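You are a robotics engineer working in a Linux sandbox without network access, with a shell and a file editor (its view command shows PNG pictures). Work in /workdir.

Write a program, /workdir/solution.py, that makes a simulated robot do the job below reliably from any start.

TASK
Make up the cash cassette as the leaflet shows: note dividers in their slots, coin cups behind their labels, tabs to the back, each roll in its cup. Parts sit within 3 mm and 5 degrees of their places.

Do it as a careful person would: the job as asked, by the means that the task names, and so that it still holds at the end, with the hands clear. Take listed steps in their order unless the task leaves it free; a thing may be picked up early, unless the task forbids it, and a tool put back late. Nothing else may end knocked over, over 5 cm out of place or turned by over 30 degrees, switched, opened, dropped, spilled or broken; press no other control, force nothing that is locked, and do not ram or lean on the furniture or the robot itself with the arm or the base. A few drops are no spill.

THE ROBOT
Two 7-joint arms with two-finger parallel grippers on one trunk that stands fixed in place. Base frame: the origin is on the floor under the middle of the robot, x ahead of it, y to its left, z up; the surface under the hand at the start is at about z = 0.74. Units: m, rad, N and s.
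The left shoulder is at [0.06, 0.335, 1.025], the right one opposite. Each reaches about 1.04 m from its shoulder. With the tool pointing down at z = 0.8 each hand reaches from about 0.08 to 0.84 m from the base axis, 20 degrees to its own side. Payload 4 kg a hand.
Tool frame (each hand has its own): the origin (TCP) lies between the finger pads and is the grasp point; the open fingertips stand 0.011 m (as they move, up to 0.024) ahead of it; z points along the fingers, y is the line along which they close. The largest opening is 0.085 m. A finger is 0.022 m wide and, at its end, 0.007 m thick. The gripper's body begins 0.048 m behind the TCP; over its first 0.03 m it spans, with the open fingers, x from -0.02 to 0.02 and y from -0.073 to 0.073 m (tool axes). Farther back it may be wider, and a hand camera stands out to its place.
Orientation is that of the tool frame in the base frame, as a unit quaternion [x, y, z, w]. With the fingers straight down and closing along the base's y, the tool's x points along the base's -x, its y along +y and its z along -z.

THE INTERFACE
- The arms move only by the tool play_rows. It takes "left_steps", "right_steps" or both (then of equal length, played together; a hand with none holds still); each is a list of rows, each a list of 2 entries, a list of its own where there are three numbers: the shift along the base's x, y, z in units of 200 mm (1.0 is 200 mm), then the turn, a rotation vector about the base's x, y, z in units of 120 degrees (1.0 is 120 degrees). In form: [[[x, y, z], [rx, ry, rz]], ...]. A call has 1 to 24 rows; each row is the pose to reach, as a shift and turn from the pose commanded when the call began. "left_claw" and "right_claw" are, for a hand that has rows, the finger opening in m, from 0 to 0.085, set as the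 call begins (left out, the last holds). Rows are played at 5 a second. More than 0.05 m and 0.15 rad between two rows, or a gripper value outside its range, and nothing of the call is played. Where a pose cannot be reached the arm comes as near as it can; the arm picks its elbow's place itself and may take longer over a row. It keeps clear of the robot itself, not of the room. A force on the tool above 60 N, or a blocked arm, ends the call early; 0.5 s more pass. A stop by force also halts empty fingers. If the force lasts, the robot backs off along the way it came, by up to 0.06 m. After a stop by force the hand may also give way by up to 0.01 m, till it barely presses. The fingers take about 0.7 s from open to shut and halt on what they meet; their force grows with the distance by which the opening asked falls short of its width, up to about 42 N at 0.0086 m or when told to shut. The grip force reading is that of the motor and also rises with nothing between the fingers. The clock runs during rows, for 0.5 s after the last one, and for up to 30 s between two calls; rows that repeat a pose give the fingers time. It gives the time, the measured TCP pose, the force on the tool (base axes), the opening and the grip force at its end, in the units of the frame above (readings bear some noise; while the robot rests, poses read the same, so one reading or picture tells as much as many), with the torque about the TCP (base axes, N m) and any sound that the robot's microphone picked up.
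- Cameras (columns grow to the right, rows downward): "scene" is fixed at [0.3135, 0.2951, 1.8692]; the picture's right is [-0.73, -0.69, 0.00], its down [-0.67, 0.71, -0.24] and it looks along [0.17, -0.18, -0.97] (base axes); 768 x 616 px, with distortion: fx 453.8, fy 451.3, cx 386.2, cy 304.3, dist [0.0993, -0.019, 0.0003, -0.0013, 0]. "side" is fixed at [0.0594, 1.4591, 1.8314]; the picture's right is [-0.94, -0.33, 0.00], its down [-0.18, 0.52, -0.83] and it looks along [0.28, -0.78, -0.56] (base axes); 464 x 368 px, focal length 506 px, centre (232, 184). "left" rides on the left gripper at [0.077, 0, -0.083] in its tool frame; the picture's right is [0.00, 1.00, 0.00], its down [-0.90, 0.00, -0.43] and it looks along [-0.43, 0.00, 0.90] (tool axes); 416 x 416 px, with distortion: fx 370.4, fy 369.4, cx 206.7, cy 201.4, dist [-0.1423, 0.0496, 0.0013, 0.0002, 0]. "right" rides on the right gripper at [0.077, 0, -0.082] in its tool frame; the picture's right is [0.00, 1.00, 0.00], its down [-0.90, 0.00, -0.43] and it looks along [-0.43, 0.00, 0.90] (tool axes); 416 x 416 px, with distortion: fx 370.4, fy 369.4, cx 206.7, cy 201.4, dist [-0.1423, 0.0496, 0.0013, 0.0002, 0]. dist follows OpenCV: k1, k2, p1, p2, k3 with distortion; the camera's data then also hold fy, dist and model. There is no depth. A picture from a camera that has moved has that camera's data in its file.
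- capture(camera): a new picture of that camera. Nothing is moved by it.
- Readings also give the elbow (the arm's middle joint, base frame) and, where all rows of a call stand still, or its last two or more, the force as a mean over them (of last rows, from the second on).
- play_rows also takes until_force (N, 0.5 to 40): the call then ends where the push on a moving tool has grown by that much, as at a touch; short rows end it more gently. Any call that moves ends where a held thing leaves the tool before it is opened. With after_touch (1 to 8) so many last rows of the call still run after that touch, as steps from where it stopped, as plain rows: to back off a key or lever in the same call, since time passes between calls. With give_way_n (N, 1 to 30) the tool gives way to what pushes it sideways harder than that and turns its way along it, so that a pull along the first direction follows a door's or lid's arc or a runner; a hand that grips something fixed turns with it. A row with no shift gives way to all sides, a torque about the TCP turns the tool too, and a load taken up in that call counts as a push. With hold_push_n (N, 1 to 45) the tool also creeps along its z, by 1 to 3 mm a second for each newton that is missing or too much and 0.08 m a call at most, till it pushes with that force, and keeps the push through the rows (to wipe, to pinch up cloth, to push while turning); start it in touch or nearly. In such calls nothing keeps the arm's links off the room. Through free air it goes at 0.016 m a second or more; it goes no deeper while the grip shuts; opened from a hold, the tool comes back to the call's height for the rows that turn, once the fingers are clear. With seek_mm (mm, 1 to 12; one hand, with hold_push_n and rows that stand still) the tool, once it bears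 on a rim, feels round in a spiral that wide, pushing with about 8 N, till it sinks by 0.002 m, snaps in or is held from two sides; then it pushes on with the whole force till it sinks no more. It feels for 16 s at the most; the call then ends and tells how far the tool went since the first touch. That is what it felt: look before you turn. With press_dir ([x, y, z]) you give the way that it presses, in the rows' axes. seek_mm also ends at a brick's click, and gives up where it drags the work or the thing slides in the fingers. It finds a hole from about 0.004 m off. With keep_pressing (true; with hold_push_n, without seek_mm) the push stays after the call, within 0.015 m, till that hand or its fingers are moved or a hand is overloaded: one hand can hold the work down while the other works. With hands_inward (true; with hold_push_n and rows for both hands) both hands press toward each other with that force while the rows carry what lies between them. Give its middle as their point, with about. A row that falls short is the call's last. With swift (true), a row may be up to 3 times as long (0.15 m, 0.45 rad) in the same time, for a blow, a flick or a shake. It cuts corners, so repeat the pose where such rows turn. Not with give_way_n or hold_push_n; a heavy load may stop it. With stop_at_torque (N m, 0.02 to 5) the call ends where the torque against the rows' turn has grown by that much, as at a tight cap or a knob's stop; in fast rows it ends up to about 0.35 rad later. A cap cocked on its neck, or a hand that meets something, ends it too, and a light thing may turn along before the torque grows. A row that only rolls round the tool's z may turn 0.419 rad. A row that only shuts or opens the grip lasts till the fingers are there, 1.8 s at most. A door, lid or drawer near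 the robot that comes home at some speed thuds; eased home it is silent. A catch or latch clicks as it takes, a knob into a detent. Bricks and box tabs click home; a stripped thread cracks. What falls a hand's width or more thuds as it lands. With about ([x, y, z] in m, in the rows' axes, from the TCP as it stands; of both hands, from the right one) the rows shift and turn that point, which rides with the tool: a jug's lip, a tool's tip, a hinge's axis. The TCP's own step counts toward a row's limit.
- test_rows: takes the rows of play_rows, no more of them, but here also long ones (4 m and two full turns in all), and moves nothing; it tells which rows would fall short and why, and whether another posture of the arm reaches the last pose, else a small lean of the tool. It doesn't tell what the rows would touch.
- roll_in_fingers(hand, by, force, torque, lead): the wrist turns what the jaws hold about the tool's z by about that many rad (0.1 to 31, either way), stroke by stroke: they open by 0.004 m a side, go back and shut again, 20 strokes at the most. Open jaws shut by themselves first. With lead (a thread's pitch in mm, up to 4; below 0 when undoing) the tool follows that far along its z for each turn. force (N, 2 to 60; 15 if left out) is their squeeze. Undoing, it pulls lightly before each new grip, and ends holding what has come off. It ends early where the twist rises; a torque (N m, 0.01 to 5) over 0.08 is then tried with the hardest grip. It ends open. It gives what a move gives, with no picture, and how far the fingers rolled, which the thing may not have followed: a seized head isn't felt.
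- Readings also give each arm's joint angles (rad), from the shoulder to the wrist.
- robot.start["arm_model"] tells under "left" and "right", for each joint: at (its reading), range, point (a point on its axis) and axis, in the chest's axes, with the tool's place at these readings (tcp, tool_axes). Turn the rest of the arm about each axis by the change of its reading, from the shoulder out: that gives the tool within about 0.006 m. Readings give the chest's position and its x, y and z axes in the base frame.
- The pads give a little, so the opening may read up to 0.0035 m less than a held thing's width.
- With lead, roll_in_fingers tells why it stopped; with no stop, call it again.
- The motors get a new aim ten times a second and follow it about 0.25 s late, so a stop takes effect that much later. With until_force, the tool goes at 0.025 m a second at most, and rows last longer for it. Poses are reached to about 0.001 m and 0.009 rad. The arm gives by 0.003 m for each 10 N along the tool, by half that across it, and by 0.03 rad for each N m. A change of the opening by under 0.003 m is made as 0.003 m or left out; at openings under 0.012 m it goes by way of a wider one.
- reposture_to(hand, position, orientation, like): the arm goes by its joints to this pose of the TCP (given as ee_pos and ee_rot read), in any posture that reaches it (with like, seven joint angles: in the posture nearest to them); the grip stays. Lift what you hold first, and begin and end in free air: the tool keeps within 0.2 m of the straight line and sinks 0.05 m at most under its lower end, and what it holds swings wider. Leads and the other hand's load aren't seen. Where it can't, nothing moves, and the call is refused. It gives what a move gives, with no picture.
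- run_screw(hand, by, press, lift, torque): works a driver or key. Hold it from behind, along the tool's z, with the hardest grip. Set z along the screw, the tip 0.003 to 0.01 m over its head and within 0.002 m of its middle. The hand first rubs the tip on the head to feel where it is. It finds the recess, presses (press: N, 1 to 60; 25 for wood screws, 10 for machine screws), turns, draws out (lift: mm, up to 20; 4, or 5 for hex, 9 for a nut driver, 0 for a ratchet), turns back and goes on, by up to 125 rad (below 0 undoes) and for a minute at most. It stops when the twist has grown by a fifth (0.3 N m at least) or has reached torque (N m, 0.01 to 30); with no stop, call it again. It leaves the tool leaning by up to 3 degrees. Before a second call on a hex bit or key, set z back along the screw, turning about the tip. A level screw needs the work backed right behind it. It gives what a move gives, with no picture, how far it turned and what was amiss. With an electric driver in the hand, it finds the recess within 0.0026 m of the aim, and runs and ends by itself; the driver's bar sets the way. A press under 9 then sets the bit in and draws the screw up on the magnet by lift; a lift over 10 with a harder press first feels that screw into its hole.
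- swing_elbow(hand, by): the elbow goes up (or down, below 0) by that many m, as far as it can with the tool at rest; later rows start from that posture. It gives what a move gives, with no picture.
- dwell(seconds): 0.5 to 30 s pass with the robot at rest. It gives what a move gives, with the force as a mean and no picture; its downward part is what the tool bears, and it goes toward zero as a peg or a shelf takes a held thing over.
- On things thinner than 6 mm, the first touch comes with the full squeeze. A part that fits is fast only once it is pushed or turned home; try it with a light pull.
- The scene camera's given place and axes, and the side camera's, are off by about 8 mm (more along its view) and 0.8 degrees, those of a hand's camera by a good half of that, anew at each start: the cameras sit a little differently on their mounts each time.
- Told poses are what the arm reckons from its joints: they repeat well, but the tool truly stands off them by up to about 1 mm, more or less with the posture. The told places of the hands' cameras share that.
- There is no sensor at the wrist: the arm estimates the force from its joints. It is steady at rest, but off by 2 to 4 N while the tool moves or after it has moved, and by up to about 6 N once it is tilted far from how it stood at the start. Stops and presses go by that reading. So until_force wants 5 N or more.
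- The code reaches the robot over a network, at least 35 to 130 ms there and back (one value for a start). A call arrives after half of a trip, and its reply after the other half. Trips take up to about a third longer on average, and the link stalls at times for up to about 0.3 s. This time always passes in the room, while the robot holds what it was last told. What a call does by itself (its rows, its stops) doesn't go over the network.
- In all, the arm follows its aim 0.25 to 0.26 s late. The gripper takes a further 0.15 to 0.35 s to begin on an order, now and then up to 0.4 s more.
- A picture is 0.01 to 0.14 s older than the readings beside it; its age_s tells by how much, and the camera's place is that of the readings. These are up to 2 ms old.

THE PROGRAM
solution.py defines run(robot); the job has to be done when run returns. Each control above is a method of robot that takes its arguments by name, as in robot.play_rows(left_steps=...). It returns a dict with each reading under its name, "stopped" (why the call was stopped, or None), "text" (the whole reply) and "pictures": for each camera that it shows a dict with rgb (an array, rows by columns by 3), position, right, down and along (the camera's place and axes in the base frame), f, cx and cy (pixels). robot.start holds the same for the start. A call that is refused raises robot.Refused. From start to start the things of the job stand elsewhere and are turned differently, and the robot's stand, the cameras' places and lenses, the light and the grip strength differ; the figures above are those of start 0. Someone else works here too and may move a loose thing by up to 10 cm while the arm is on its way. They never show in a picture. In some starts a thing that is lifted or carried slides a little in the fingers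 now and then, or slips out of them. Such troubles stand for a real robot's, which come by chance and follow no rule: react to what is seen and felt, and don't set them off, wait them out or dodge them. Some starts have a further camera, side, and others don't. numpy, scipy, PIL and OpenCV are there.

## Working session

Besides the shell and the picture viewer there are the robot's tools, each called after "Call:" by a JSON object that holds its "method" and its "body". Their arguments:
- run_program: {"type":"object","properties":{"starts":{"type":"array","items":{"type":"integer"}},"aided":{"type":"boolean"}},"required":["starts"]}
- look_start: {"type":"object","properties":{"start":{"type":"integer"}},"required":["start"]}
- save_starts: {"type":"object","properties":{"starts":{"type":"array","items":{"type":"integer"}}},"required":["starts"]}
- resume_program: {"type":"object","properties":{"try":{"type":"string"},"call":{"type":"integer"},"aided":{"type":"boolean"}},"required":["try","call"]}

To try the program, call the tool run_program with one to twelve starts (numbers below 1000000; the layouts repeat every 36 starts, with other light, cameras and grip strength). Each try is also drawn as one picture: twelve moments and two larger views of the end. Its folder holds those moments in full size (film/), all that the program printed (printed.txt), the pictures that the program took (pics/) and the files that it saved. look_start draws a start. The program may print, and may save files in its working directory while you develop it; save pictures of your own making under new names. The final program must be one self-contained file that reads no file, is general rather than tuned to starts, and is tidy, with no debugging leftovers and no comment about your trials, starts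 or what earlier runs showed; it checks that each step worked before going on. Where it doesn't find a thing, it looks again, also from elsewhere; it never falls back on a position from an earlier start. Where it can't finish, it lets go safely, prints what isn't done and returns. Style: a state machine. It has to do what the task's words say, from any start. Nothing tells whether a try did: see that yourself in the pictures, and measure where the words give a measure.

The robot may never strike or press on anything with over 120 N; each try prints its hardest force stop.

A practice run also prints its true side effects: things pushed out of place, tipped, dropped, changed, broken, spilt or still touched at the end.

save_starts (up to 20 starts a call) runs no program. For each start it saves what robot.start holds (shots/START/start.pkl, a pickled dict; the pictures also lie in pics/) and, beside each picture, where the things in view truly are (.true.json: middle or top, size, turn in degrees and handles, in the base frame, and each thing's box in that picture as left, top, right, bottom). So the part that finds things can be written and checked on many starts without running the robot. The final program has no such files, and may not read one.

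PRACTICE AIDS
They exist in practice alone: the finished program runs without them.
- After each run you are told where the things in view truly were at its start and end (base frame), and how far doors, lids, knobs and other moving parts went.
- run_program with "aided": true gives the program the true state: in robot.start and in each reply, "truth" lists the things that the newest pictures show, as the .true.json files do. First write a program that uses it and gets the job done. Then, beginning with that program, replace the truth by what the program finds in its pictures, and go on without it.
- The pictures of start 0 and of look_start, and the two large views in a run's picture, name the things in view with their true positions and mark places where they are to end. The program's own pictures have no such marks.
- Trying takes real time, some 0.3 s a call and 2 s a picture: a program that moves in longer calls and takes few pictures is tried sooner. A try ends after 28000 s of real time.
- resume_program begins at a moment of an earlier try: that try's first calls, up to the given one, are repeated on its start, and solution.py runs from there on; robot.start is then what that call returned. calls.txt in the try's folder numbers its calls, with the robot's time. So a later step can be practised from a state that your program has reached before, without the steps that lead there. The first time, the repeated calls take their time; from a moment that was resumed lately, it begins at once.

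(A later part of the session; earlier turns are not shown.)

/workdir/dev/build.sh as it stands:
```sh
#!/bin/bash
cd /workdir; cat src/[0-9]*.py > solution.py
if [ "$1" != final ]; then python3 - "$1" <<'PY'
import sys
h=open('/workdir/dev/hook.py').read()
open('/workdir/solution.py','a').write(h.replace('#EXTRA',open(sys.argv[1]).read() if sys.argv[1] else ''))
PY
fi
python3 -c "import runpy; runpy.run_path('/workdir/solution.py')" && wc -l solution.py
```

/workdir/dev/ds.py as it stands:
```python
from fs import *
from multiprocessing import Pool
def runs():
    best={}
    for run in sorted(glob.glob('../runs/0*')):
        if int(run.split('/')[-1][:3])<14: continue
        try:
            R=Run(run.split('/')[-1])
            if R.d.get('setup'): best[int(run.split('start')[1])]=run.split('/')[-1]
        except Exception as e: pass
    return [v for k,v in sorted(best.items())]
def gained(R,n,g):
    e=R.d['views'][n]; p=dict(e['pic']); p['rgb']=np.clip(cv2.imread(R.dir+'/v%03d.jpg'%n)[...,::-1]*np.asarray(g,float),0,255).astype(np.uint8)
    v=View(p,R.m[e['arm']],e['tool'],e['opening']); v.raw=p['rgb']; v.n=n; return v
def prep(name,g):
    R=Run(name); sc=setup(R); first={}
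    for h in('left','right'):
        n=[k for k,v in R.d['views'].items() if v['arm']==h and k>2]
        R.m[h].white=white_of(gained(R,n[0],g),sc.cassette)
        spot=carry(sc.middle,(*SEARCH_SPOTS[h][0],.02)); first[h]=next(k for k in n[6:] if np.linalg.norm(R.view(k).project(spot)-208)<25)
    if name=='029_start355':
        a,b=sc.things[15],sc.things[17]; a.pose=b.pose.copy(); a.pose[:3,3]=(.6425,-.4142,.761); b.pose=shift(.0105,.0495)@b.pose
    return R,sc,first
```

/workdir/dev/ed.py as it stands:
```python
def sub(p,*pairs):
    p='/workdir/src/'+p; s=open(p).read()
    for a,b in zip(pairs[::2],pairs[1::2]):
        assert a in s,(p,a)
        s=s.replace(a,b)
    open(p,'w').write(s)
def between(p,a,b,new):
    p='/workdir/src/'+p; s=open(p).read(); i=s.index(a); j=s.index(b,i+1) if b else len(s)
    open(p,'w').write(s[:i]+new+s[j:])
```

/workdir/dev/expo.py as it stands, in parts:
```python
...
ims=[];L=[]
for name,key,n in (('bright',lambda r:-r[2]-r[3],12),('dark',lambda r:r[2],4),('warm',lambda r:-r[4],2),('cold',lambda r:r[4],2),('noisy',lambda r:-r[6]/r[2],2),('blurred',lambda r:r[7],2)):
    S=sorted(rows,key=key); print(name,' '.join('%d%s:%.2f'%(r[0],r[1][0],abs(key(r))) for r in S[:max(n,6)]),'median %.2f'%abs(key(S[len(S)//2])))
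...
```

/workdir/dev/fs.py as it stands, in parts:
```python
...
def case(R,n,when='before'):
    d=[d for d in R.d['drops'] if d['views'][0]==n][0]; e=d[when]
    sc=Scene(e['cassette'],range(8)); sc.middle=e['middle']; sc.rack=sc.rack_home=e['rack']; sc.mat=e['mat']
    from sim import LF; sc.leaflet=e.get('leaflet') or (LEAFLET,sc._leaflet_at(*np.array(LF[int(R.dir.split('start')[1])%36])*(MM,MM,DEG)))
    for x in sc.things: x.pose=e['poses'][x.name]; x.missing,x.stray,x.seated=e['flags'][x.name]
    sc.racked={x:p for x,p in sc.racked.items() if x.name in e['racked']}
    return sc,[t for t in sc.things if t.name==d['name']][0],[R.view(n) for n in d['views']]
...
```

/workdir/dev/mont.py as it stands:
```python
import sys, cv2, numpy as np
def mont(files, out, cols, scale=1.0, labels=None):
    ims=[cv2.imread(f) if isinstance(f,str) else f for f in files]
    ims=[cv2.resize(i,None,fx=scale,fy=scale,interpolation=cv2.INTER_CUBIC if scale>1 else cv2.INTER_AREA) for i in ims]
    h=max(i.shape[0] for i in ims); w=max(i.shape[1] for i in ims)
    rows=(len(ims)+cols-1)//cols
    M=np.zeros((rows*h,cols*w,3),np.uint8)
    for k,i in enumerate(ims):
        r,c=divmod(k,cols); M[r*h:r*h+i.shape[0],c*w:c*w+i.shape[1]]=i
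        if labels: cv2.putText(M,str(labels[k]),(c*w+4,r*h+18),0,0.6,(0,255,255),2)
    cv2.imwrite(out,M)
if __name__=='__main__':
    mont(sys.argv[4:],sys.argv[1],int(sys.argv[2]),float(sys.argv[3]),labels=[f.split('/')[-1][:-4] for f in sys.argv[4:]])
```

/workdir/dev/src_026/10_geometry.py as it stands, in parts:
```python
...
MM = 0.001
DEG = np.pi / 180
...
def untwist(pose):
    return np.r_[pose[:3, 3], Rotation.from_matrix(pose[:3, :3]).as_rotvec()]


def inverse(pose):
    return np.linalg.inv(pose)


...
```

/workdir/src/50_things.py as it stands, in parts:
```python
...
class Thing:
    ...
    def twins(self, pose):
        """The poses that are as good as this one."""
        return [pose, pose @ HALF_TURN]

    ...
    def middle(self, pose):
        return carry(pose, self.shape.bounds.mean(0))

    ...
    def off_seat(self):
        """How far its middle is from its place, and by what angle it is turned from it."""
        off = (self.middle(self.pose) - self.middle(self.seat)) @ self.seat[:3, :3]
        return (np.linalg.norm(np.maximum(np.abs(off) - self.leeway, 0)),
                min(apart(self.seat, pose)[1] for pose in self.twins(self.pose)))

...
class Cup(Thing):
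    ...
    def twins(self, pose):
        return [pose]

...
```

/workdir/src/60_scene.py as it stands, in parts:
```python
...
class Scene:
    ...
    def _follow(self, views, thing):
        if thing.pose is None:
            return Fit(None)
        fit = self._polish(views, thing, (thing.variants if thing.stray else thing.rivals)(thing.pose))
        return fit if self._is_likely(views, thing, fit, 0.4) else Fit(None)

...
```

Call:
{"method": "save_starts", "body": {"starts": [1140,1141,1142,1143,1144,1145,1146,1147,1148,1149,1150,1151,1152,1153,1154,1155,1156,1157,1158,1159]}}

```text
shots/1140: start.pkl, pics/000_scene.true.json, pics/000_right.true.json, pics/000_left.true.json, pics/000_side.true.json
shots/1141: start.pkl, pics/000_scene.true.json, pics/000_right.true.json, pics/000_left.true.json, pics/000_side.true.json
shots/1142: start.pkl, pics/000_scene.true.json, pics/000_right.true.json, pics/000_left.true.json, pics/000_side.true.json
shots/1143: start.pkl, pics/000_scene.true.json, pics/000_right.true.json, pics/000_left.true.json, pics/000_side.true.json
shots/1144: start.pkl, pics/000_scene.true.json, pics/000_right.true.json, pics/000_left.true.json, pics/000_side.true.json
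shots/1145: start.pkl, pics/000_scene.true.json, pics/000_right.true.json, pics/000_left.true.json, pics/000_side.true.json
shots/1146: start.pkl, pics/000_scene.true.json, pics/000_right.true.json, pics/000_left.true.json, pics/000_side.true.json
shots/1147: start.pkl, pics/000_scene.true.json, pics/000_right.true.json, pics/000_left.true.json, pics/000_side.true.json
shots/1148: start.pkl, pics/000_scene.true.json, pics/000_right.true.json, pics/000_left.true.json, pics/000_side.true.json
shots/1149: start.pkl, pics/000_scene.true.json, pics/000_right.true.json, pics/000_left.true.json, pics/000_side.true.json
shots/1150: start.pkl, pics/000_scene.true.json, pics/000_right.true.json, pics/000_left.true.json, pics/000_side.true.json
shots/1151: start.pkl, pics/000_scene.true.json, pics/000_right.true.json, pics/000_left.true.json, pics/000_side.true.json
shots/1152: start.pkl, pics/000_scene.true.json, pics/000_right.true.json, pics/000_left.true.json, pics/000_side.true.json
shots/1153: start.pkl, pics/000_scene.true.json, pics/000_right.true.json, pics/000_left.true.json, pics/000_side.true.json
shots/1154: start.pkl, pics/000_scene.true.json, pics/000_right.true.json, pics/000_left.true.json, pics/000_side.true.json
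shots/1155: start.pkl, pics/000_scene.true.json, pics/000_right.true.json, pics/000_left.true.json, pics/000_side.true.json
shots/1156: start.pkl, pics/000_scene.true.json, pics/000_right.true.json, pics/000_left.true.json, pics/000_side.true.json
shots/1157: start.pkl, pics/000_scene.true.json, pics/000_right.true.json, pics/000_left.true.json, pics/000_side.true.json
shots/1158: start.pkl, pics/000_scene.true.json, pics/000_right.true.json, pics/000_left.true.json, pics/000_side.true.json
shots/1159: start.pkl, pics/000_scene.true.json, pics/000_right.true.json, pics/000_left.true.json, pics/000_side.true.json
```

```bash
cd /workdir/dev; sed -i "s/('bright',lambda r:-r\[2\]-r\[3\],12),('dark',lambda r:r\[2\],4),('warm',lambda r:-r\[4\],2),/('bright',lambda r:-r[2]-r[3],8),('dark',lambda r:r[2],3),('warm',lambda r:-r[4],3),('green',lambda r:-r[5],2),('pink',lambda r:r[5],2),/" expo.py; OMP_NUM_THREADS=1 python3 expo.py | head -8
```

```text
bright 1109r:1.20 30r:1.19 1125r:1.16 1008l:1.10 1031l:1.09 1001r:1.09 1054l:1.09 1154r:1.07 median 0.84
dark 1093l:0.67 1112l:0.67 1040l:0.68 15l:0.68 1073r:0.68 1086r:0.68 median 0.84
warm 1022l:1.53 1110l:1.37 1153r:1.31 1117r:1.31 1017l:1.30 1088l:1.30 median 1.12
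green 1075l:1.06 1000l:1.05 1107r:1.04 1092r:1.04 22l:1.04 1079l:1.04 median 1.00
pink 1036r:0.84 1022l:0.94 1070l:0.96 1093l:0.96 1013l:0.97 1083r:0.97 median 1.00
cold 1114l:0.84 1109r:0.85 1036r:0.85 1080l:0.88 1131l:0.91 1024r:0.91 median 1.12
noisy 29l:8.32 1050l:8.31 1087l:7.77 1073l:7.61 6l:7.59 1149r:7.54 median 3.90
blurred 1003l:2.71 1031l:2.71 13l:2.76 17r:2.80 1020l:2.83 1141l:2.87 median 4.35
```

View /workdir/view/a.png

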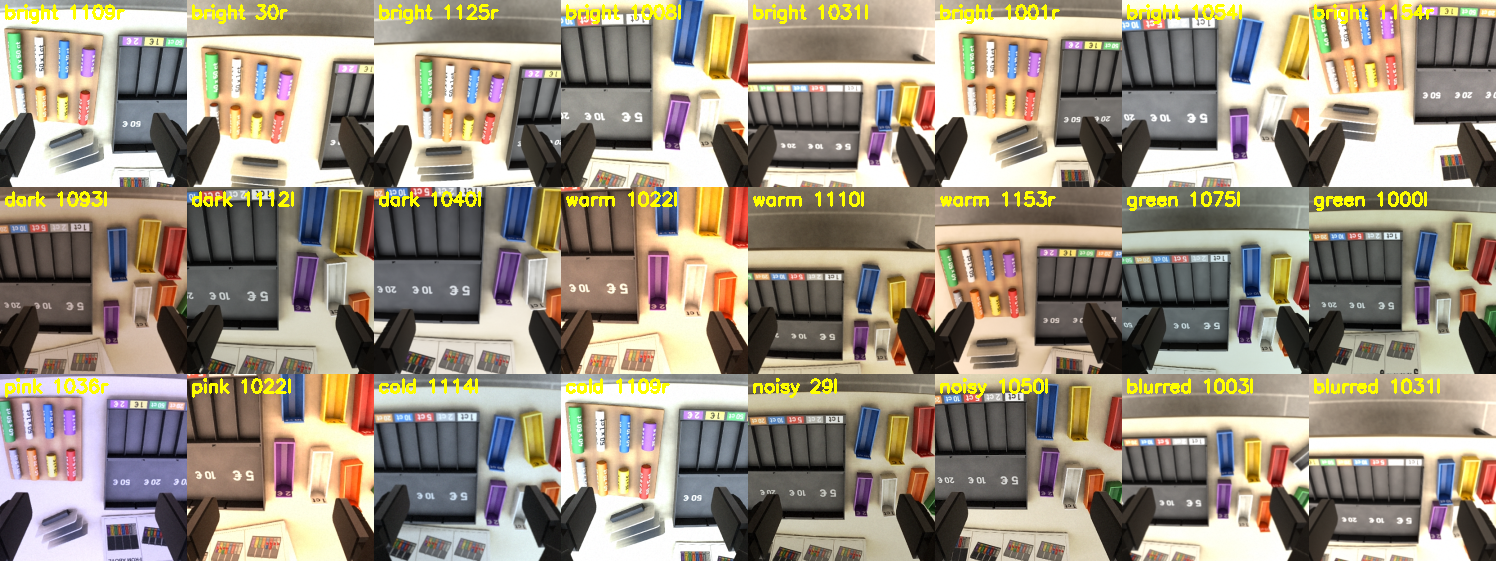

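```bash
cd /workdir/runs; for s in 30 1018 1040; do echo == $s; grep -n -E 'MISSING|stray|REVIEW|inspect>' 033_start$s/log.txt | cut -c1-150 | head -14; done; grep -A12 '^1 CT CUP' 033_start1050/log.txt | cut -c1-130 | head -14; for s in 1001 1054 1050 1018; do grep -B2 'check>HUNT' 033_start$s/log.txt | grep -E 'fit|check' | cut -c1-130; done
```

```text
== 30
435:   survey v191 20 ct cup stray [-69. -22.  34.] up[ 0. -0.  1.] q0.86 err[ 1.9  0.  -0.1]
488: inspect>FINISH #574 cpu21.6 
== 1018
143:   survey v64 5 ct cup stray [-73. 415.  27.] up[ 0. -0.  1.] q0.93 err[-1.1 -0.1  1.3]
165:   survey v77 left note divider stray [67. 89. 31.] up[-0.  0.  1.] q0.39 err[-1.1  2.1  1.1]
558: inspect>FINISH #669 cpu13.3 
== 1040
486:   survey v214 1 euro roll stray [ -71. -109.   21.] up[-0. -0.  1.] q0.65 
487: inspect>CHOOSE #551 cpu21.2 
501: inspect>FINISH #581 cpu21.3 
1 CT CUP try 1 #107 t266
   reposture right
   fit v43 q0.95 s0.95 tint0.86 d [ 0.5 -0.3  0.   0.   0.   0. ] err[ 1. -1.  0.] yaw-0 tilt0
 find>PLAN #111 cpu0.5 
 plan>GRASP #111 cpu0.1 l w2 tip[  0 -19  15] z[ 0.1  0.  -1. ] cost0.7
 grasp>CHOOSE #113 cpu0.2 
1 CT CUP try 2 #113 t284
   fit v45 q0.16 s0.93 tint1.00 d [-0.8  0.5  0.   0.   0.  -0.4] err[-63.8 -14.5   0. ] yaw-1 tilt0
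 find>PLAN #115 cpu3.4 
 plan>GRASP #115 cpu0.1 l w2 tip[  0 -19  13] z[ 0.  0. -1.] cost0.5
   fingers 0: w 3.2 f 23 F [-2.4  0.4  0.5]
 grasp>CARRY #119 cpu0.2 
 carry>ALIGN #122 cpu0.1 F[-1.6  0.5 -1.8] w3.2
   anchor v47 q0.83 s0.38 [ 0.6 -0.1  0.1 -0.  -0.   0.2]
   fit v140 q0.76 s1.00 tint1.00 d [ 0.7  0.3  0.4  0.   0.2 -0.5] err[-0.8  0.   0.1] yaw1 tilt90
 check>HUNT #374 cpu0.7 off 0.0 mm 0.0 deg
   fit v213 q0.61 s1.00 tint0.96 d [ 1.4 -1.4 -0.1  0.  -0.2  0.5] 
 check>HUNT #553 cpu0.6 off 0.0 mm 0.1 deg
   fit v116 q0.97 s1.00 tint0.13 d [-0.   0.4  0.6  0.  -0.2  1.4] err[ 0.5 -1.   0.5] yaw0 tilt90
 check>HUNT #308 cpu0.7 off 0.0 mm 0.0 deg
   fit v214 q0.91 s1.00 tint0.99 d [-1.2 -0.1 -0.5 -0.   0.2 -0.2] 
 check>HUNT #551 cpu0.7 off 0.0 mm 0.1 deg
   fit v181 q0.68 s0.97 tint0.99 d [-0.6 -2.7 -0.8 -0.   0.2 -0.5] err[-0.8 -0.9 -1.3] yaw-0 tilt90
 check>HUNT #466 cpu0.8 off 0.0 mm 0.0 deg
   fit v233 q0.89 s1.00 tint1.00 d [ 1.4  0.1  0.7  0.  -0.   0.5] 
 check>HUNT #590 cpu0.5 off 0.0 mm 0.1 deg
```

```bash
cd /workdir/dev; cat > t.py <<'EOF'
from ds import *
for s,n,name in ((30,191,'20 ct cup'),(1018,77,'left note divider'),(1040,214,'1 euro roll')):
    R=Run('033_start%d'%s); sc,_,V=case(R,n); d=[d for d in R.d['drops'] if d['views'][0]==n][0]
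    t=[t for t in sc.things if t.name==name][0]; f=sc._follow(V,t)
    print(s,name,'q%.2f'%f.quality,(t.middle(f.pose)-t.middle(t.seat))/MM,untwist(inverse(t.seat)@t.twins(f.pose)[0])[3:]/DEG,'was',(t.middle(t.pose)-t.middle(t.seat))/MM)
EOF
OMP_NUM_THREADS=1 python3 t.py
```

```text
30 20 ct cup q0.94 [-0.18  0.41 -0.44] [0.15 0.   0.2 ] was [-0.37  0.02  0.32]
1018 left note divider q0.82 [-0.04  0.77 -3.57] [0.21 0.47 0.11] was [ 0.16 -0.49  0.03]
1040 1 euro roll q0.70 [ 0.04  1.03 -1.76] [-0.15  5.08  4.12] was [ 0.9  -0.06  0.03]
```

```bash
cd /workdir/dev; cat > e.py <<'EOF'
from ed import *
sub('50_things.py','''        off = (self.middle(self.pose) - self.middle(self.seat)) @ self.seat[:3, :3]
''','''        off = (self.middle(self.pose) - self.middle(self.seat)) @ self.seat[:3, :3]
        off[2] = max(off[2], off[2] / 2)  # it can only seem to lie deeper than its seat
''')
EOF
python3 e.py; ./build.sh
```

```text
2443 solution.py
```

Call:
{"method": "run_program", "body": {"starts": [1022,1109,1125,1154,1093,1110,1153,1075,1114,1073], "aided": true}}

```text
start 1022: the program ran to its end; ended at 1095 s after 525 calls; force stops 0; side effects: none; picture: runs/039_start1022/film.png
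truly, at the start (base frame, m): note divider middle [0.696, -0.326, 0.769], turned -59.0 degrees; note divider middle [0.724, -0.31, 0.769], turned -59.0 degrees; note divider middle [0.751, -0.294, 0.769], turned -59.0 degrees; one cent cup middle [0.588, 0.298, 0.767], turned -90.0 degrees; two cent cup middle [0.412, 0.461, 0.767], turned -73.0 degrees; five cent cup middle [0.438, 0.374, 0.767], turned -86.0 degrees; ten cent cup middle [0.419, 0.235, 0.767], turned -88.0 degrees; twenty cent cup middle [0.615, 0.374, 0.767], turned -82.0 degrees; fifty cent cup middle [0.602, 0.478, 0.767], turned 63.0 degrees; one euro cup middle [0.421, 0.311, 0.767], turned -89.0 degrees; two euro cup middle [0.57, 0.223, 0.767], turned -90.0 degrees; one cent roll middle [0.415, -0.354, 0.758], turned -90.0 degrees; two cent roll middle [0.527, -0.401, 0.76], turned -90.0 degrees; five cent roll middle [0.526, -0.252, 0.761], turned -90.0 degrees; ten cent roll middle [0.415, -0.302, 0.76], turned -90.0 degrees; twenty cent roll middle [0.527, -0.352, 0.761], turned -90.0 degrees
truly, at the end (base frame, m): note divider middle [0.596, -0.088, 0.771], turned 0.0 degrees; note divider middle [0.596, 0.001, 0.771], turned 0.0 degrees; note divider middle [0.596, 0.089, 0.771], turned 0.0 degrees; one cent cup middle [0.458, 0.154, 0.774], turned -90.0 degrees; two cent cup middle [0.458, 0.11, 0.774], turned -90.0 degrees; five cent cup middle [0.458, 0.066, 0.774], turned -90.0 degrees; ten cent cup middle [0.457, 0.022, 0.774], turned -90.0 degrees; twenty cent cup middle [0.458, -0.021, 0.774], turned -90.0 degrees; fifty cent cup middle [0.458, -0.066, 0.774], turned -90.0 degrees; one euro cup middle [0.458, -0.11, 0.774], turned -90.0 degrees; two euro cup middle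 [0.458, -0.154, 0.774], turned -90.0 degrees; one cent roll middle [0.458, 0.154, 0.759], turned -90.0 degrees; two cent roll middle [0.458, 0.108, 0.761], turned -90.0 degrees; five cent roll middle [0.458, 0.066, 0.762], turned -90.0 degrees; ten cent roll middle [0.458, 0.023, 0.761], turned -90.0 degrees; twenty cent roll middle [0.458, -0.02, 0.762], turned -90.0 degrees
The cassette is made up.
t1095 1euroroll:r

start 1109: the program ran to its end; ended at 1054 s after 520 calls; force stops 0; side effects: none; picture: runs/039_start1109/film.png
truly, at the start (base frame, m): note divider middle [0.758, -0.25, 0.769], turned -63.0 degrees; note divider middle [0.786, -0.236, 0.769], turned -63.0 degrees; note divider middle [0.815, -0.222, 0.769], turned -63.0 degrees; one cent cup middle [0.695, 0.351, 0.767], turned -85.0 degrees; two cent cup middle [0.542, 0.507, 0.767], turned -70.0 degrees; five cent cup middle [0.513, 0.416, 0.767], turned -84.0 degrees; ten cent cup middle [0.519, 0.278, 0.767], turned -98.0 degrees; twenty cent cup middle [0.677, 0.432, 0.767], turned -89.0 degrees; fifty cent cup middle [0.702, 0.515, 0.767], turned -111.0 degrees; one euro cup middle [0.535, 0.352, 0.767], turned -89.0 degrees; two euro cup middle [0.692, 0.279, 0.767], turned -93.0 degrees; one cent roll middle [0.523, -0.292, 0.758], turned -95.0 degrees; two cent roll middle [0.63, -0.351, 0.76], turned -95.0 degrees; five cent roll middle [0.644, -0.202, 0.761], turned -95.0 degrees; ten cent roll middle [0.528, -0.241, 0.76], turned -95.0 degrees; twenty cent roll middle [0.635, -0.302, 0.761], turned -95.0 degrees
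truly, at the end (base frame, m): note divider middle [0.696, -0.038, 0.771], turned 0.0 degrees; note divider middle [0.697, 0.05, 0.771], turned 0.0 degrees; note divider middle [0.696, 0.138, 0.771], turned 0.0 degrees; one cent cup middle [0.558, 0.204, 0.774], turned -90.0 degrees; two cent cup middle [0.558, 0.16, 0.774], turned -90.0 degrees; five cent cup middle [0.558, 0.116, 0.774], turned -90.0 degrees; ten cent cup middle [0.559, 0.072, 0.774], turned -90.0 degrees; twenty cent cup middle [0.558, 0.028, 0.774], turned -90.0 degrees; fifty cent cup middle [0.558, -0.016, 0.774], turned -90.0 degrees; one euro cup middle [0.558, -0.06, 0.774], turned -90.0 degrees; two euro cup middle [0.559, -0.104, 0.774], turned -90.0 degrees; one cent roll middle [0.558, 0.205, 0.759], turned -90.0 degrees; two cent roll middle [0.559, 0.16, 0.761], turned -90.0 degrees; five cent roll middle [0.557, 0.115, 0.762], turned -90.0 degrees; ten cent roll middle [0.557, 0.071, 0.761], turned -89.0 degrees; twenty cent roll middle [0.558, 0.027, 0.762], turned -89.0 degrees
The cassette is made up.
t1054 10ctroll:r

start 1125: the program ran to its end; ended at 1092 s after 500 calls; force stops 0; side effects: none; picture: runs/039_start1125/film.png
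truly, at the start (base frame, m): note divider middle [0.782, -0.26, 0.769], turned -85.0 degrees; note divider middle [0.814, -0.257, 0.769], turned -85.0 degrees; note divider middle [0.846, -0.254, 0.769], turned -85.0 degrees; one cent cup middle [0.761, 0.397, 0.767], turned -95.0 degrees; two cent cup middle [0.579, 0.551, 0.767], turned -99.0 degrees; five cent cup middle [0.584, 0.473, 0.767], turned -81.0 degrees; ten cent cup middle [0.574, 0.342, 0.767], turned -92.0 degrees; twenty cent cup middle [0.758, 0.471, 0.767], turned -88.0 degrees; fifty cent cup middle [0.774, 0.557, 0.767], turned -58.0 degrees; one euro cup middle [0.586, 0.403, 0.767], turned -87.0 degrees; two euro cup middle [0.767, 0.329, 0.767], turned -93.0 degrees; one cent roll middle [0.564, -0.233, 0.758], turned -96.0 degrees; two cent roll middle [0.671, -0.292, 0.76], turned -96.0 degrees; five cent roll middle [0.685, -0.143, 0.761], turned -96.0 degrees; ten cent roll middle [0.569, -0.182, 0.76], turned -96.0 degrees; twenty cent roll middle [0.676, -0.243, 0.761], turned -96.0 degrees
truly, at the end (base frame, m): note divider middle [0.747, 0.012, 0.771], turned -180.0 degrees; note divider middle [0.747, 0.1, 0.771], turned -180.0 degrees; note divider middle [0.747, 0.188, 0.771], turned 180.0 degrees; one cent cup middle [0.608, 0.254, 0.774], turned -90.0 degrees; two cent cup middle [0.608, 0.21, 0.774], turned -90.0 degrees; five cent cup middle [0.608, 0.166, 0.774], turned -90.0 degrees; ten cent cup middle [0.608, 0.122, 0.774], turned -90.0 degrees; twenty cent cup middle [0.608, 0.078, 0.774], turned -90.0 degrees; fifty cent cup middle [0.608, 0.034, 0.774], turned -90.0 degrees; one euro cup middle [0.608, -0.01, 0.774], turned -90.0 degrees; two euro cup middle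 [0.608, -0.054, 0.774], turned -90.0 degrees; one cent roll middle [0.607, 0.254, 0.759], turned 90.0 degrees; two cent roll middle [0.607, 0.21, 0.761], turned -89.0 degrees; five cent roll middle [0.608, 0.166, 0.762], turned -91.0 degrees; ten cent roll middle [0.608, 0.123, 0.761], turned -89.0 degrees; twenty cent roll middle [0.608, 0.077, 0.762], turned -91.0 degrees
The cassette is made up.
t1092 middleD:p; 1ctcup:g

start 1154: the program ran to its end; ended at 1043 s after 490 calls; force stops 0; side effects: none; picture: runs/039_start1154/film.png
truly, at the start (base frame, m): note divider middle [0.651, -0.406, 0.769], turned -98.0 degrees; note divider middle [0.683, -0.41, 0.769], turned -98.0 degrees; note divider middle [0.715, -0.414, 0.769], turned -98.0 degrees; one cent cup middle [0.602, 0.246, 0.767], turned -92.0 degrees; two cent cup middle [0.437, 0.403, 0.767], turned -76.0 degrees; five cent cup middle [0.409, 0.325, 0.767], turned 92.0 degrees; ten cent cup middle [0.452, 0.175, 0.767], turned -91.0 degrees; twenty cent cup middle [0.58, 0.321, 0.767], turned -79.0 degrees; fifty cent cup middle [0.642, 0.429, 0.767], turned -89.0 degrees; one euro cup middle [0.422, 0.235, 0.767], turned -85.0 degrees; two euro cup middle [0.591, 0.174, 0.767], turned -89.0 degrees; one cent roll middle [0.426, -0.394, 0.758], turned -87.0 degrees; two cent roll middle [0.541, -0.435, 0.76], turned -87.0 degrees; five cent roll middle [0.532, -0.286, 0.761], turned -87.0 degrees; ten cent roll middle [0.423, -0.342, 0.76], turned -87.0 degrees; twenty cent roll middle [0.538, -0.386, 0.761], turned -87.0 degrees
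truly, at the end (base frame, m): note divider middle [0.597, -0.138, 0.771], turned -180.0 degrees; note divider middle [0.596, -0.05, 0.771], turned -180.0 degrees; note divider middle [0.596, 0.039, 0.771], turned -180.0 degrees; one cent cup middle [0.458, 0.104, 0.774], turned -90.0 degrees; two cent cup middle [0.458, 0.06, 0.774], turned -90.0 degrees; five cent cup middle [0.458, 0.016, 0.774], turned -90.0 degrees; ten cent cup middle [0.459, -0.028, 0.774], turned -90.0 degrees; twenty cent cup middle [0.458, -0.072, 0.774], turned -90.0 degrees; fifty cent cup middle [0.458, -0.116, 0.774], turned -90.0 degrees; one euro cup middle [0.458, -0.16, 0.774], turned -90.0 degrees; two euro cup middle [0.458, -0.204, 0.774], turned -90.0 degrees; one cent roll middle [0.457, 0.103, 0.759], turned -90.0 degrees; two cent roll middle [0.458, 0.061, 0.761], turned -90.0 degrees; five cent roll middle [0.458, 0.016, 0.762], turned -88.0 degrees; ten cent roll middle [0.458, -0.027, 0.761], turned -89.0 degrees; twenty cent roll middle [0.458, -0.071, 0.762], turned -90.0 degrees
The cassette is made up.
t1043 20ctcup:g

start 1093: the program ran to its end; ended at 1054 s after 492 calls; force stops 0; side effects: none; picture: runs/039_start1093/film.png
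truly, at the start (base frame, m): note divider middle [0.785, -0.287, 0.769], turned -113.0 degrees; note divider middle [0.814, -0.3, 0.769], turned -113.0 degrees; note divider middle [0.844, -0.312, 0.769], turned -113.0 degrees; one cent cup middle [0.683, 0.308, 0.767], turned -87.0 degrees; two cent cup middle [0.519, 0.435, 0.767], turned -90.0 degrees; five cent cup middle [0.542, 0.363, 0.767], turned -89.0 degrees; ten cent cup middle [0.547, 0.236, 0.767], turned -85.0 degrees; twenty cent cup middle [0.68, 0.372, 0.767], turned -87.0 degrees; fifty cent cup middle [0.667, 0.452, 0.767], turned -106.0 degrees; one euro cup middle [0.527, 0.301, 0.767], turned -91.0 degrees; two euro cup middle [0.739, 0.231, 0.767], turned -88.0 degrees; one cent roll middle [0.526, -0.332, 0.758], turned -88.0 degrees; two cent roll middle [0.64, -0.377, 0.76], turned -88.0 degrees; five cent roll middle [0.635, -0.228, 0.761], turned -88.0 degrees; ten cent roll middle [0.525, -0.281, 0.76], turned -88.0 degrees; twenty cent roll middle [0.638, -0.328, 0.761], turned -88.0 degrees
truly, at the end (base frame, m): note divider middle [0.697, -0.087, 0.771], turned -180.0 degrees; note divider middle [0.696, 0.001, 0.771], turned -180.0 degrees; note divider middle [0.696, 0.089, 0.771], turned -180.0 degrees; one cent cup middle [0.558, 0.154, 0.774], turned -90.0 degrees; two cent cup middle [0.558, 0.11, 0.774], turned -90.0 degrees; five cent cup middle [0.558, 0.066, 0.774], turned -90.0 degrees; ten cent cup middle [0.558, 0.022, 0.774], turned -90.0 degrees; twenty cent cup middle [0.558, -0.022, 0.774], turned -90.0 degrees; fifty cent cup middle [0.558, -0.066, 0.774], turned -89.0 degrees; one euro cup middle [0.559, -0.11, 0.774], turned -90.0 degrees; two euro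 cup middle [0.558, -0.154, 0.774], turned -90.0 degrees; one cent roll middle [0.558, 0.154, 0.759], turned -89.0 degrees; two cent roll middle [0.558, 0.11, 0.761], turned -90.0 degrees; five cent roll middle [0.558, 0.066, 0.762], turned -90.0 degrees; ten cent roll middle [0.559, 0.022, 0.761], turned -90.0 degrees; twenty cent roll middle [0.557, -0.022, 0.762], turned -90.0 degrees
The cassette is made up.
t1054

start 1110: the program ran to its end; ended at 1398 s after 634 calls; force stops 0; side effects: none; picture: runs/039_start1110/film.png
truly, at the start (base frame, m): note divider middle [0.832, -0.396, 0.769], turned -97.0 degrees; note divider middle [0.864, -0.4, 0.769], turned -97.0 degrees; note divider middle [0.896, -0.404, 0.769], turned -97.0 degrees; one cent cup middle [0.751, 0.246, 0.767], turned -86.0 degrees; two cent cup middle [0.554, 0.412, 0.767], turned -94.0 degrees; five cent cup middle [0.591, 0.343, 0.767], turned -92.0 degrees; ten cent cup middle [0.57, 0.188, 0.767], turned -96.0 degrees; twenty cent cup middle [0.776, 0.314, 0.767], turned -93.0 degrees; fifty cent cup middle [0.691, 0.444, 0.767], turned -109.0 degrees; one euro cup middle [0.602, 0.269, 0.767], turned -80.0 degrees; two euro cup middle [0.744, 0.181, 0.767], turned -90.0 degrees; one cent roll middle [0.563, -0.43, 0.758], turned -98.0 degrees; two cent roll middle [0.668, -0.494, 0.76], turned -98.0 degrees; five cent roll middle [0.688, -0.346, 0.761], turned -98.0 degrees; ten cent roll middle [0.571, -0.379, 0.76], turned -98.0 degrees; twenty cent roll middle [0.674, -0.445, 0.761], turned -98.0 degrees
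truly, at the end (base frame, m): note divider middle [0.746, -0.138, 0.771], turned 180.0 degrees; note divider middle [0.747, -0.049, 0.771], turned -180.0 degrees; note divider middle [0.747, 0.038, 0.771], turned 180.0 degrees; one cent cup middle [0.608, 0.104, 0.774], turned -90.0 degrees; two cent cup middle [0.607, 0.06, 0.774], turned -90.0 degrees; five cent cup middle [0.607, 0.016, 0.774], turned -90.0 degrees; ten cent cup middle [0.608, -0.028, 0.774], turned -90.0 degrees; twenty cent cup middle [0.608, -0.072, 0.774], turned -90.0 degrees; fifty cent cup middle [0.609, -0.116, 0.774], turned -90.0 degrees; one euro cup middle [0.608, -0.159, 0.774], turned -90.0 degrees; two euro cup middle [0.608, -0.204, 0.774], turned -90.0 degrees; one cent roll middle [0.608, 0.104, 0.759], turned -90.0 degrees; two cent roll middle [0.608, 0.06, 0.761], turned -90.0 degrees; five cent roll middle [0.608, 0.017, 0.762], turned -90.0 degrees; ten cent roll middle [0.609, -0.028, 0.761], turned -90.0 degrees; twenty cent roll middle [0.609, -0.073, 0.762], turned -91.0 degrees
The cassette is made up.
t1398 rightD:p; 2ctcup:gdr; 10ctcup:ddr; 2eurocup:dr

start 1153: the program ran to its end; ended at 1243 s after 579 calls; force stops 0; side effects: none; picture: runs/039_start1153/film.png
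truly, at the start (base frame, m): note divider middle [0.853, -0.315, 0.769], turned -82.0 degrees; note divider middle [0.885, -0.311, 0.769], turned -82.0 degrees; note divider middle [0.917, -0.306, 0.769], turned -82.0 degrees; one cent cup middle [0.738, 0.31, 0.767], turned -88.0 degrees; two cent cup middle [0.599, 0.49, 0.767], turned -80.0 degrees; five cent cup middle [0.598, 0.407, 0.767], turned -79.0 degrees; ten cent cup middle [0.559, 0.219, 0.767], turned -92.0 degrees; twenty cent cup middle [0.841, 0.371, 0.767], turned -86.0 degrees; fifty cent cup middle [0.748, 0.446, 0.767], turned -75.0 degrees; one euro cup middle [0.567, 0.295, 0.767], turned -84.0 degrees; two euro cup middle [0.758, 0.225, 0.767], turned -93.0 degrees; one cent roll middle [0.575, -0.345, 0.758], turned -87.0 degrees; two cent roll middle [0.689, -0.388, 0.76], turned -87.0 degrees; five cent roll middle [0.681, -0.238, 0.761], turned -87.0 degrees; ten cent roll middle [0.572, -0.294, 0.76], turned -87.0 degrees; twenty cent roll middle [0.686, -0.338, 0.761], turned -87.0 degrees
truly, at the end (base frame, m): note divider middle [0.747, -0.088, 0.771], turned 0.0 degrees; note divider middle [0.747, 0.0, 0.771], turned 0.0 degrees; note divider middle [0.747, 0.088, 0.771], turned 0.0 degrees; one cent cup middle [0.608, 0.154, 0.774], turned -90.0 degrees; two cent cup middle [0.608, 0.11, 0.774], turned -90.0 degrees; five cent cup middle [0.608, 0.066, 0.774], turned -90.0 degrees; ten cent cup middle [0.608, 0.022, 0.774], turned -90.0 degrees; twenty cent cup middle [0.608, -0.022, 0.774], turned -90.0 degrees; fifty cent cup middle [0.608, -0.066, 0.774], turned -90.0 degrees; one euro cup middle [0.608, -0.11, 0.774], turned -90.0 degrees; two euro cup middle [0.608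, -0.154, 0.774], turned -90.0 degrees; one cent roll middle [0.607, 0.154, 0.759], turned -88.0 degrees; two cent roll middle [0.608, 0.112, 0.761], turned -90.0 degrees; five cent roll middle [0.608, 0.066, 0.762], turned -88.0 degrees; ten cent roll middle [0.609, 0.021, 0.761], turned -90.0 degrees; twenty cent roll middle [0.607, -0.022, 0.762], turned -90.0 degrees
The cassette is made up.
t1243 rightD:p; 1ctcup:g; 2ctcup:dnHr

start 1075: the program ran to its end; ended at 1024 s after 496 calls; force stops 0; side effects: none; picture: runs/039_start1075/film.png
truly, at the start (base frame, m): note divider middle [0.75, -0.377, 0.769], turned -105.0 degrees; note divider middle [0.781, -0.385, 0.769], turned -105.0 degrees; note divider middle [0.812, -0.394, 0.769], turned -105.0 degrees; one cent cup middle [0.709, 0.242, 0.767], turned -90.0 degrees; two cent cup middle [0.525, 0.419, 0.767], turned 45.0 degrees; five cent cup middle [0.561, 0.328, 0.767], turned -90.0 degrees; ten cent cup middle [0.52, 0.179, 0.767], turned -85.0 degrees; twenty cent cup middle [0.732, 0.314, 0.767], turned -90.0 degrees; fifty cent cup middle [0.701, 0.421, 0.767], turned -105.0 degrees; one euro cup middle [0.542, 0.253, 0.767], turned -85.0 degrees; two euro cup middle [0.669, 0.177, 0.767], turned -92.0 degrees; one cent roll middle [0.53, -0.421, 0.758], turned -88.0 degrees; two cent roll middle [0.644, -0.465, 0.76], turned -88.0 degrees; five cent roll middle [0.638, -0.315, 0.761], turned -88.0 degrees; ten cent roll middle [0.528, -0.369, 0.76], turned -88.0 degrees; twenty cent roll middle [0.642, -0.415, 0.761], turned -88.0 degrees
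truly, at the end (base frame, m): note divider middle [0.696, -0.138, 0.771], turned -180.0 degrees; note divider middle [0.696, -0.05, 0.771], turned -180.0 degrees; note divider middle [0.696, 0.038, 0.771], turned 180.0 degrees; one cent cup middle [0.558, 0.104, 0.774], turned -90.0 degrees; two cent cup middle [0.558, 0.06, 0.774], turned -90.0 degrees; five cent cup middle [0.558, 0.016, 0.774], turned -90.0 degrees; ten cent cup middle [0.558, -0.028, 0.774], turned -90.0 degrees; twenty cent cup middle [0.558, -0.072, 0.774], turned -90.0 degrees; fifty cent cup middle [0.559, -0.115, 0.774], turned -90.0 degrees; one euro cup middle [0.558, -0.16, 0.774], turned -90.0 degrees; two euro cup middle [0.558, -0.204, 0.774], turned -90.0 degrees; one cent roll middle [0.558, 0.104, 0.759], turned -90.0 degrees; two cent roll middle [0.558, 0.06, 0.761], turned -91.0 degrees; five cent roll middle [0.557, 0.016, 0.762], turned -90.0 degrees; ten cent roll middle [0.558, -0.028, 0.761], turned -90.0 degrees; twenty cent roll middle [0.559, -0.071, 0.762], turned -90.0 degrees
The cassette is made up.
t1024 leftD:p

start 1114: the program ran to its end; ended at 1074 s after 531 calls; force stops 0; side effects: none; picture: runs/039_start1114/film.png
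truly, at the start (base frame, m): note divider middle [0.758, -0.284, 0.769], turned -108.0 degrees; note divider middle [0.789, -0.294, 0.769], turned -108.0 degrees; note divider middle [0.819, -0.304, 0.769], turned -108.0 degrees; one cent cup middle [0.726, 0.355, 0.767], turned -93.0 degrees; two cent cup middle [0.549, 0.495, 0.767], turned 99.0 degrees; five cent cup middle [0.545, 0.424, 0.767], turned -87.0 degrees; ten cent cup middle [0.544, 0.276, 0.767], turned -97.0 degrees; twenty cent cup middle [0.713, 0.428, 0.767], turned -85.0 degrees; fifty cent cup middle [0.692, 0.518, 0.767], turned -106.0 degrees; one euro cup middle [0.534, 0.351, 0.767], turned -75.0 degrees; two euro cup middle [0.707, 0.279, 0.767], turned -95.0 degrees; one cent roll middle [0.524, -0.323, 0.758], turned -90.0 degrees; two cent roll middle [0.636, -0.37, 0.76], turned -90.0 degrees; five cent roll middle [0.635, -0.221, 0.761], turned -90.0 degrees; ten cent roll middle [0.523, -0.271, 0.76], turned -90.0 degrees; twenty cent roll middle [0.636, -0.321, 0.761], turned -90.0 degrees
truly, at the end (base frame, m): note divider middle [0.697, -0.038, 0.771], turned -180.0 degrees; note divider middle [0.697, 0.05, 0.771], turned -180.0 degrees; note divider middle [0.696, 0.139, 0.771], turned -180.0 degrees; one cent cup middle [0.557, 0.204, 0.774], turned -90.0 degrees; two cent cup middle [0.558, 0.16, 0.774], turned -90.0 degrees; five cent cup middle [0.558, 0.116, 0.774], turned -90.0 degrees; ten cent cup middle [0.559, 0.073, 0.774], turned -90.0 degrees; twenty cent cup middle [0.558, 0.028, 0.774], turned -90.0 degrees; fifty cent cup middle [0.558, -0.016, 0.774], turned -90.0 degrees; one euro cup middle [0.558, -0.06, 0.774], turned -90.0 degrees; two euro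 cup middle [0.558, -0.104, 0.774], turned -90.0 degrees; one cent roll middle [0.557, 0.204, 0.759], turned -90.0 degrees; two cent roll middle [0.557, 0.162, 0.761], turned -90.0 degrees; five cent roll middle [0.558, 0.117, 0.762], turned -89.0 degrees; ten cent roll middle [0.559, 0.072, 0.761], turned -90.0 degrees; twenty cent roll middle [0.558, 0.028, 0.762], turned -88.0 degrees
The cassette is made up.
t1074 10ctcup:r; 10ctroll:r

start 1073: the program ran to its end; ended at 1079 s after 521 calls; force stops 0; side effects: none; picture: runs/039_start1073/film.png
truly, at the start (base frame, m): note divider middle [0.758, -0.25, 0.769], turned -63.0 degrees; note divider middle [0.786, -0.236, 0.769], turned -63.0 degrees; note divider middle [0.815, -0.222, 0.769], turned -63.0 degrees; one cent cup middle [0.695, 0.351, 0.767], turned -85.0 degrees; two cent cup middle [0.542, 0.507, 0.767], turned -70.0 degrees; five cent cup middle [0.513, 0.416, 0.767], turned -84.0 degrees; ten cent cup middle [0.519, 0.278, 0.767], turned -98.0 degrees; twenty cent cup middle [0.677, 0.432, 0.767], turned -89.0 degrees; fifty cent cup middle [0.702, 0.515, 0.767], turned -111.0 degrees; one euro cup middle [0.535, 0.352, 0.767], turned -89.0 degrees; two euro cup middle [0.692, 0.279, 0.767], turned -93.0 degrees; one cent roll middle [0.523, -0.292, 0.758], turned -95.0 degrees; two cent roll middle [0.63, -0.351, 0.76], turned -95.0 degrees; five cent roll middle [0.644, -0.202, 0.761], turned -95.0 degrees; ten cent roll middle [0.528, -0.241, 0.76], turned -95.0 degrees; twenty cent roll middle [0.635, -0.302, 0.761], turned -95.0 degrees
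truly, at the end (base frame, m): note divider middle [0.696, -0.038, 0.771], turned 0.0 degrees; note divider middle [0.696, 0.05, 0.771], turned 0.0 degrees; note divider middle [0.697, 0.138, 0.771], turned 0.0 degrees; one cent cup middle [0.557, 0.204, 0.774], turned -90.0 degrees; two cent cup middle [0.557, 0.16, 0.774], turned -90.0 degrees; five cent cup middle [0.558, 0.116, 0.774], turned -90.0 degrees; ten cent cup middle [0.558, 0.072, 0.774], turned -90.0 degrees; twenty cent cup middle [0.558, 0.028, 0.774], turned -90.0 degrees; fifty cent cup middle [0.559, -0.016, 0.774], turned -90.0 degrees; one euro cup middle [0.558, -0.06, 0.774], turned -90.0 degrees; two euro cup middle [0.558, -0.104, 0.774], turned -90.0 degrees; one cent roll middle [0.557, 0.205, 0.759], turned -89.0 degrees; two cent roll middle [0.558, 0.159, 0.761], turned -90.0 degrees; five cent roll middle [0.557, 0.116, 0.762], turned -89.0 degrees; ten cent roll middle [0.558, 0.072, 0.761], turned -89.0 degrees; twenty cent roll middle [0.557, 0.027, 0.762], turned -90.0 degrees
The cassette is made up.
t1079 10ctroll:r
```

```bash
cd /workdir; cp -r src dev/src_039; cat dev/dropc.py; dev/build.sh /workdir/dev/dropc.py
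```

```text
_rng=None
P_DROP={Divider:.5,Cup:.85,Roll:.6}
_move0=Arm.move
def _move(arm,*goals,**k):
    global _rng
    J=_N['job']
    if not k.get('swift') or J.thing.stray: return _move0(arm,*goals,**k)
    if _rng is None: _rng=np.random.default_rng(int(np.asarray(J.robot.start['pictures']['left']['rgb']).sum()))
    if _rng.random()>P_DROP[type(J.thing)]: return _move0(arm,*goals,**k)
    poses=[]
    for a,b in zip((arm.pose,)+goals,goals):
        if not near(a,b,.1*MM,.001): poses+=arm.leg(a,b,STEADY,.25)+[b]
    poses+=poses[-1:]*3; n=int(_rng.integers(0,len(poses)-3))
    for i in range(0,n,24):
        if not arm._play(poses[i:min(i+24,n)],arm.pose,swift=True): return False
    arm._play(poses[n:n+3],arm.pose,claw=min(J.plan.grasp.width+.003,.085),swift=True)
    _move0(arm,raised(arm.pose,.05),claw=J.plan.grasp.opening); arm.set_fingers(0); LOG('   DROP')
    return False
Arm.move=_move
2462 solution.py
```

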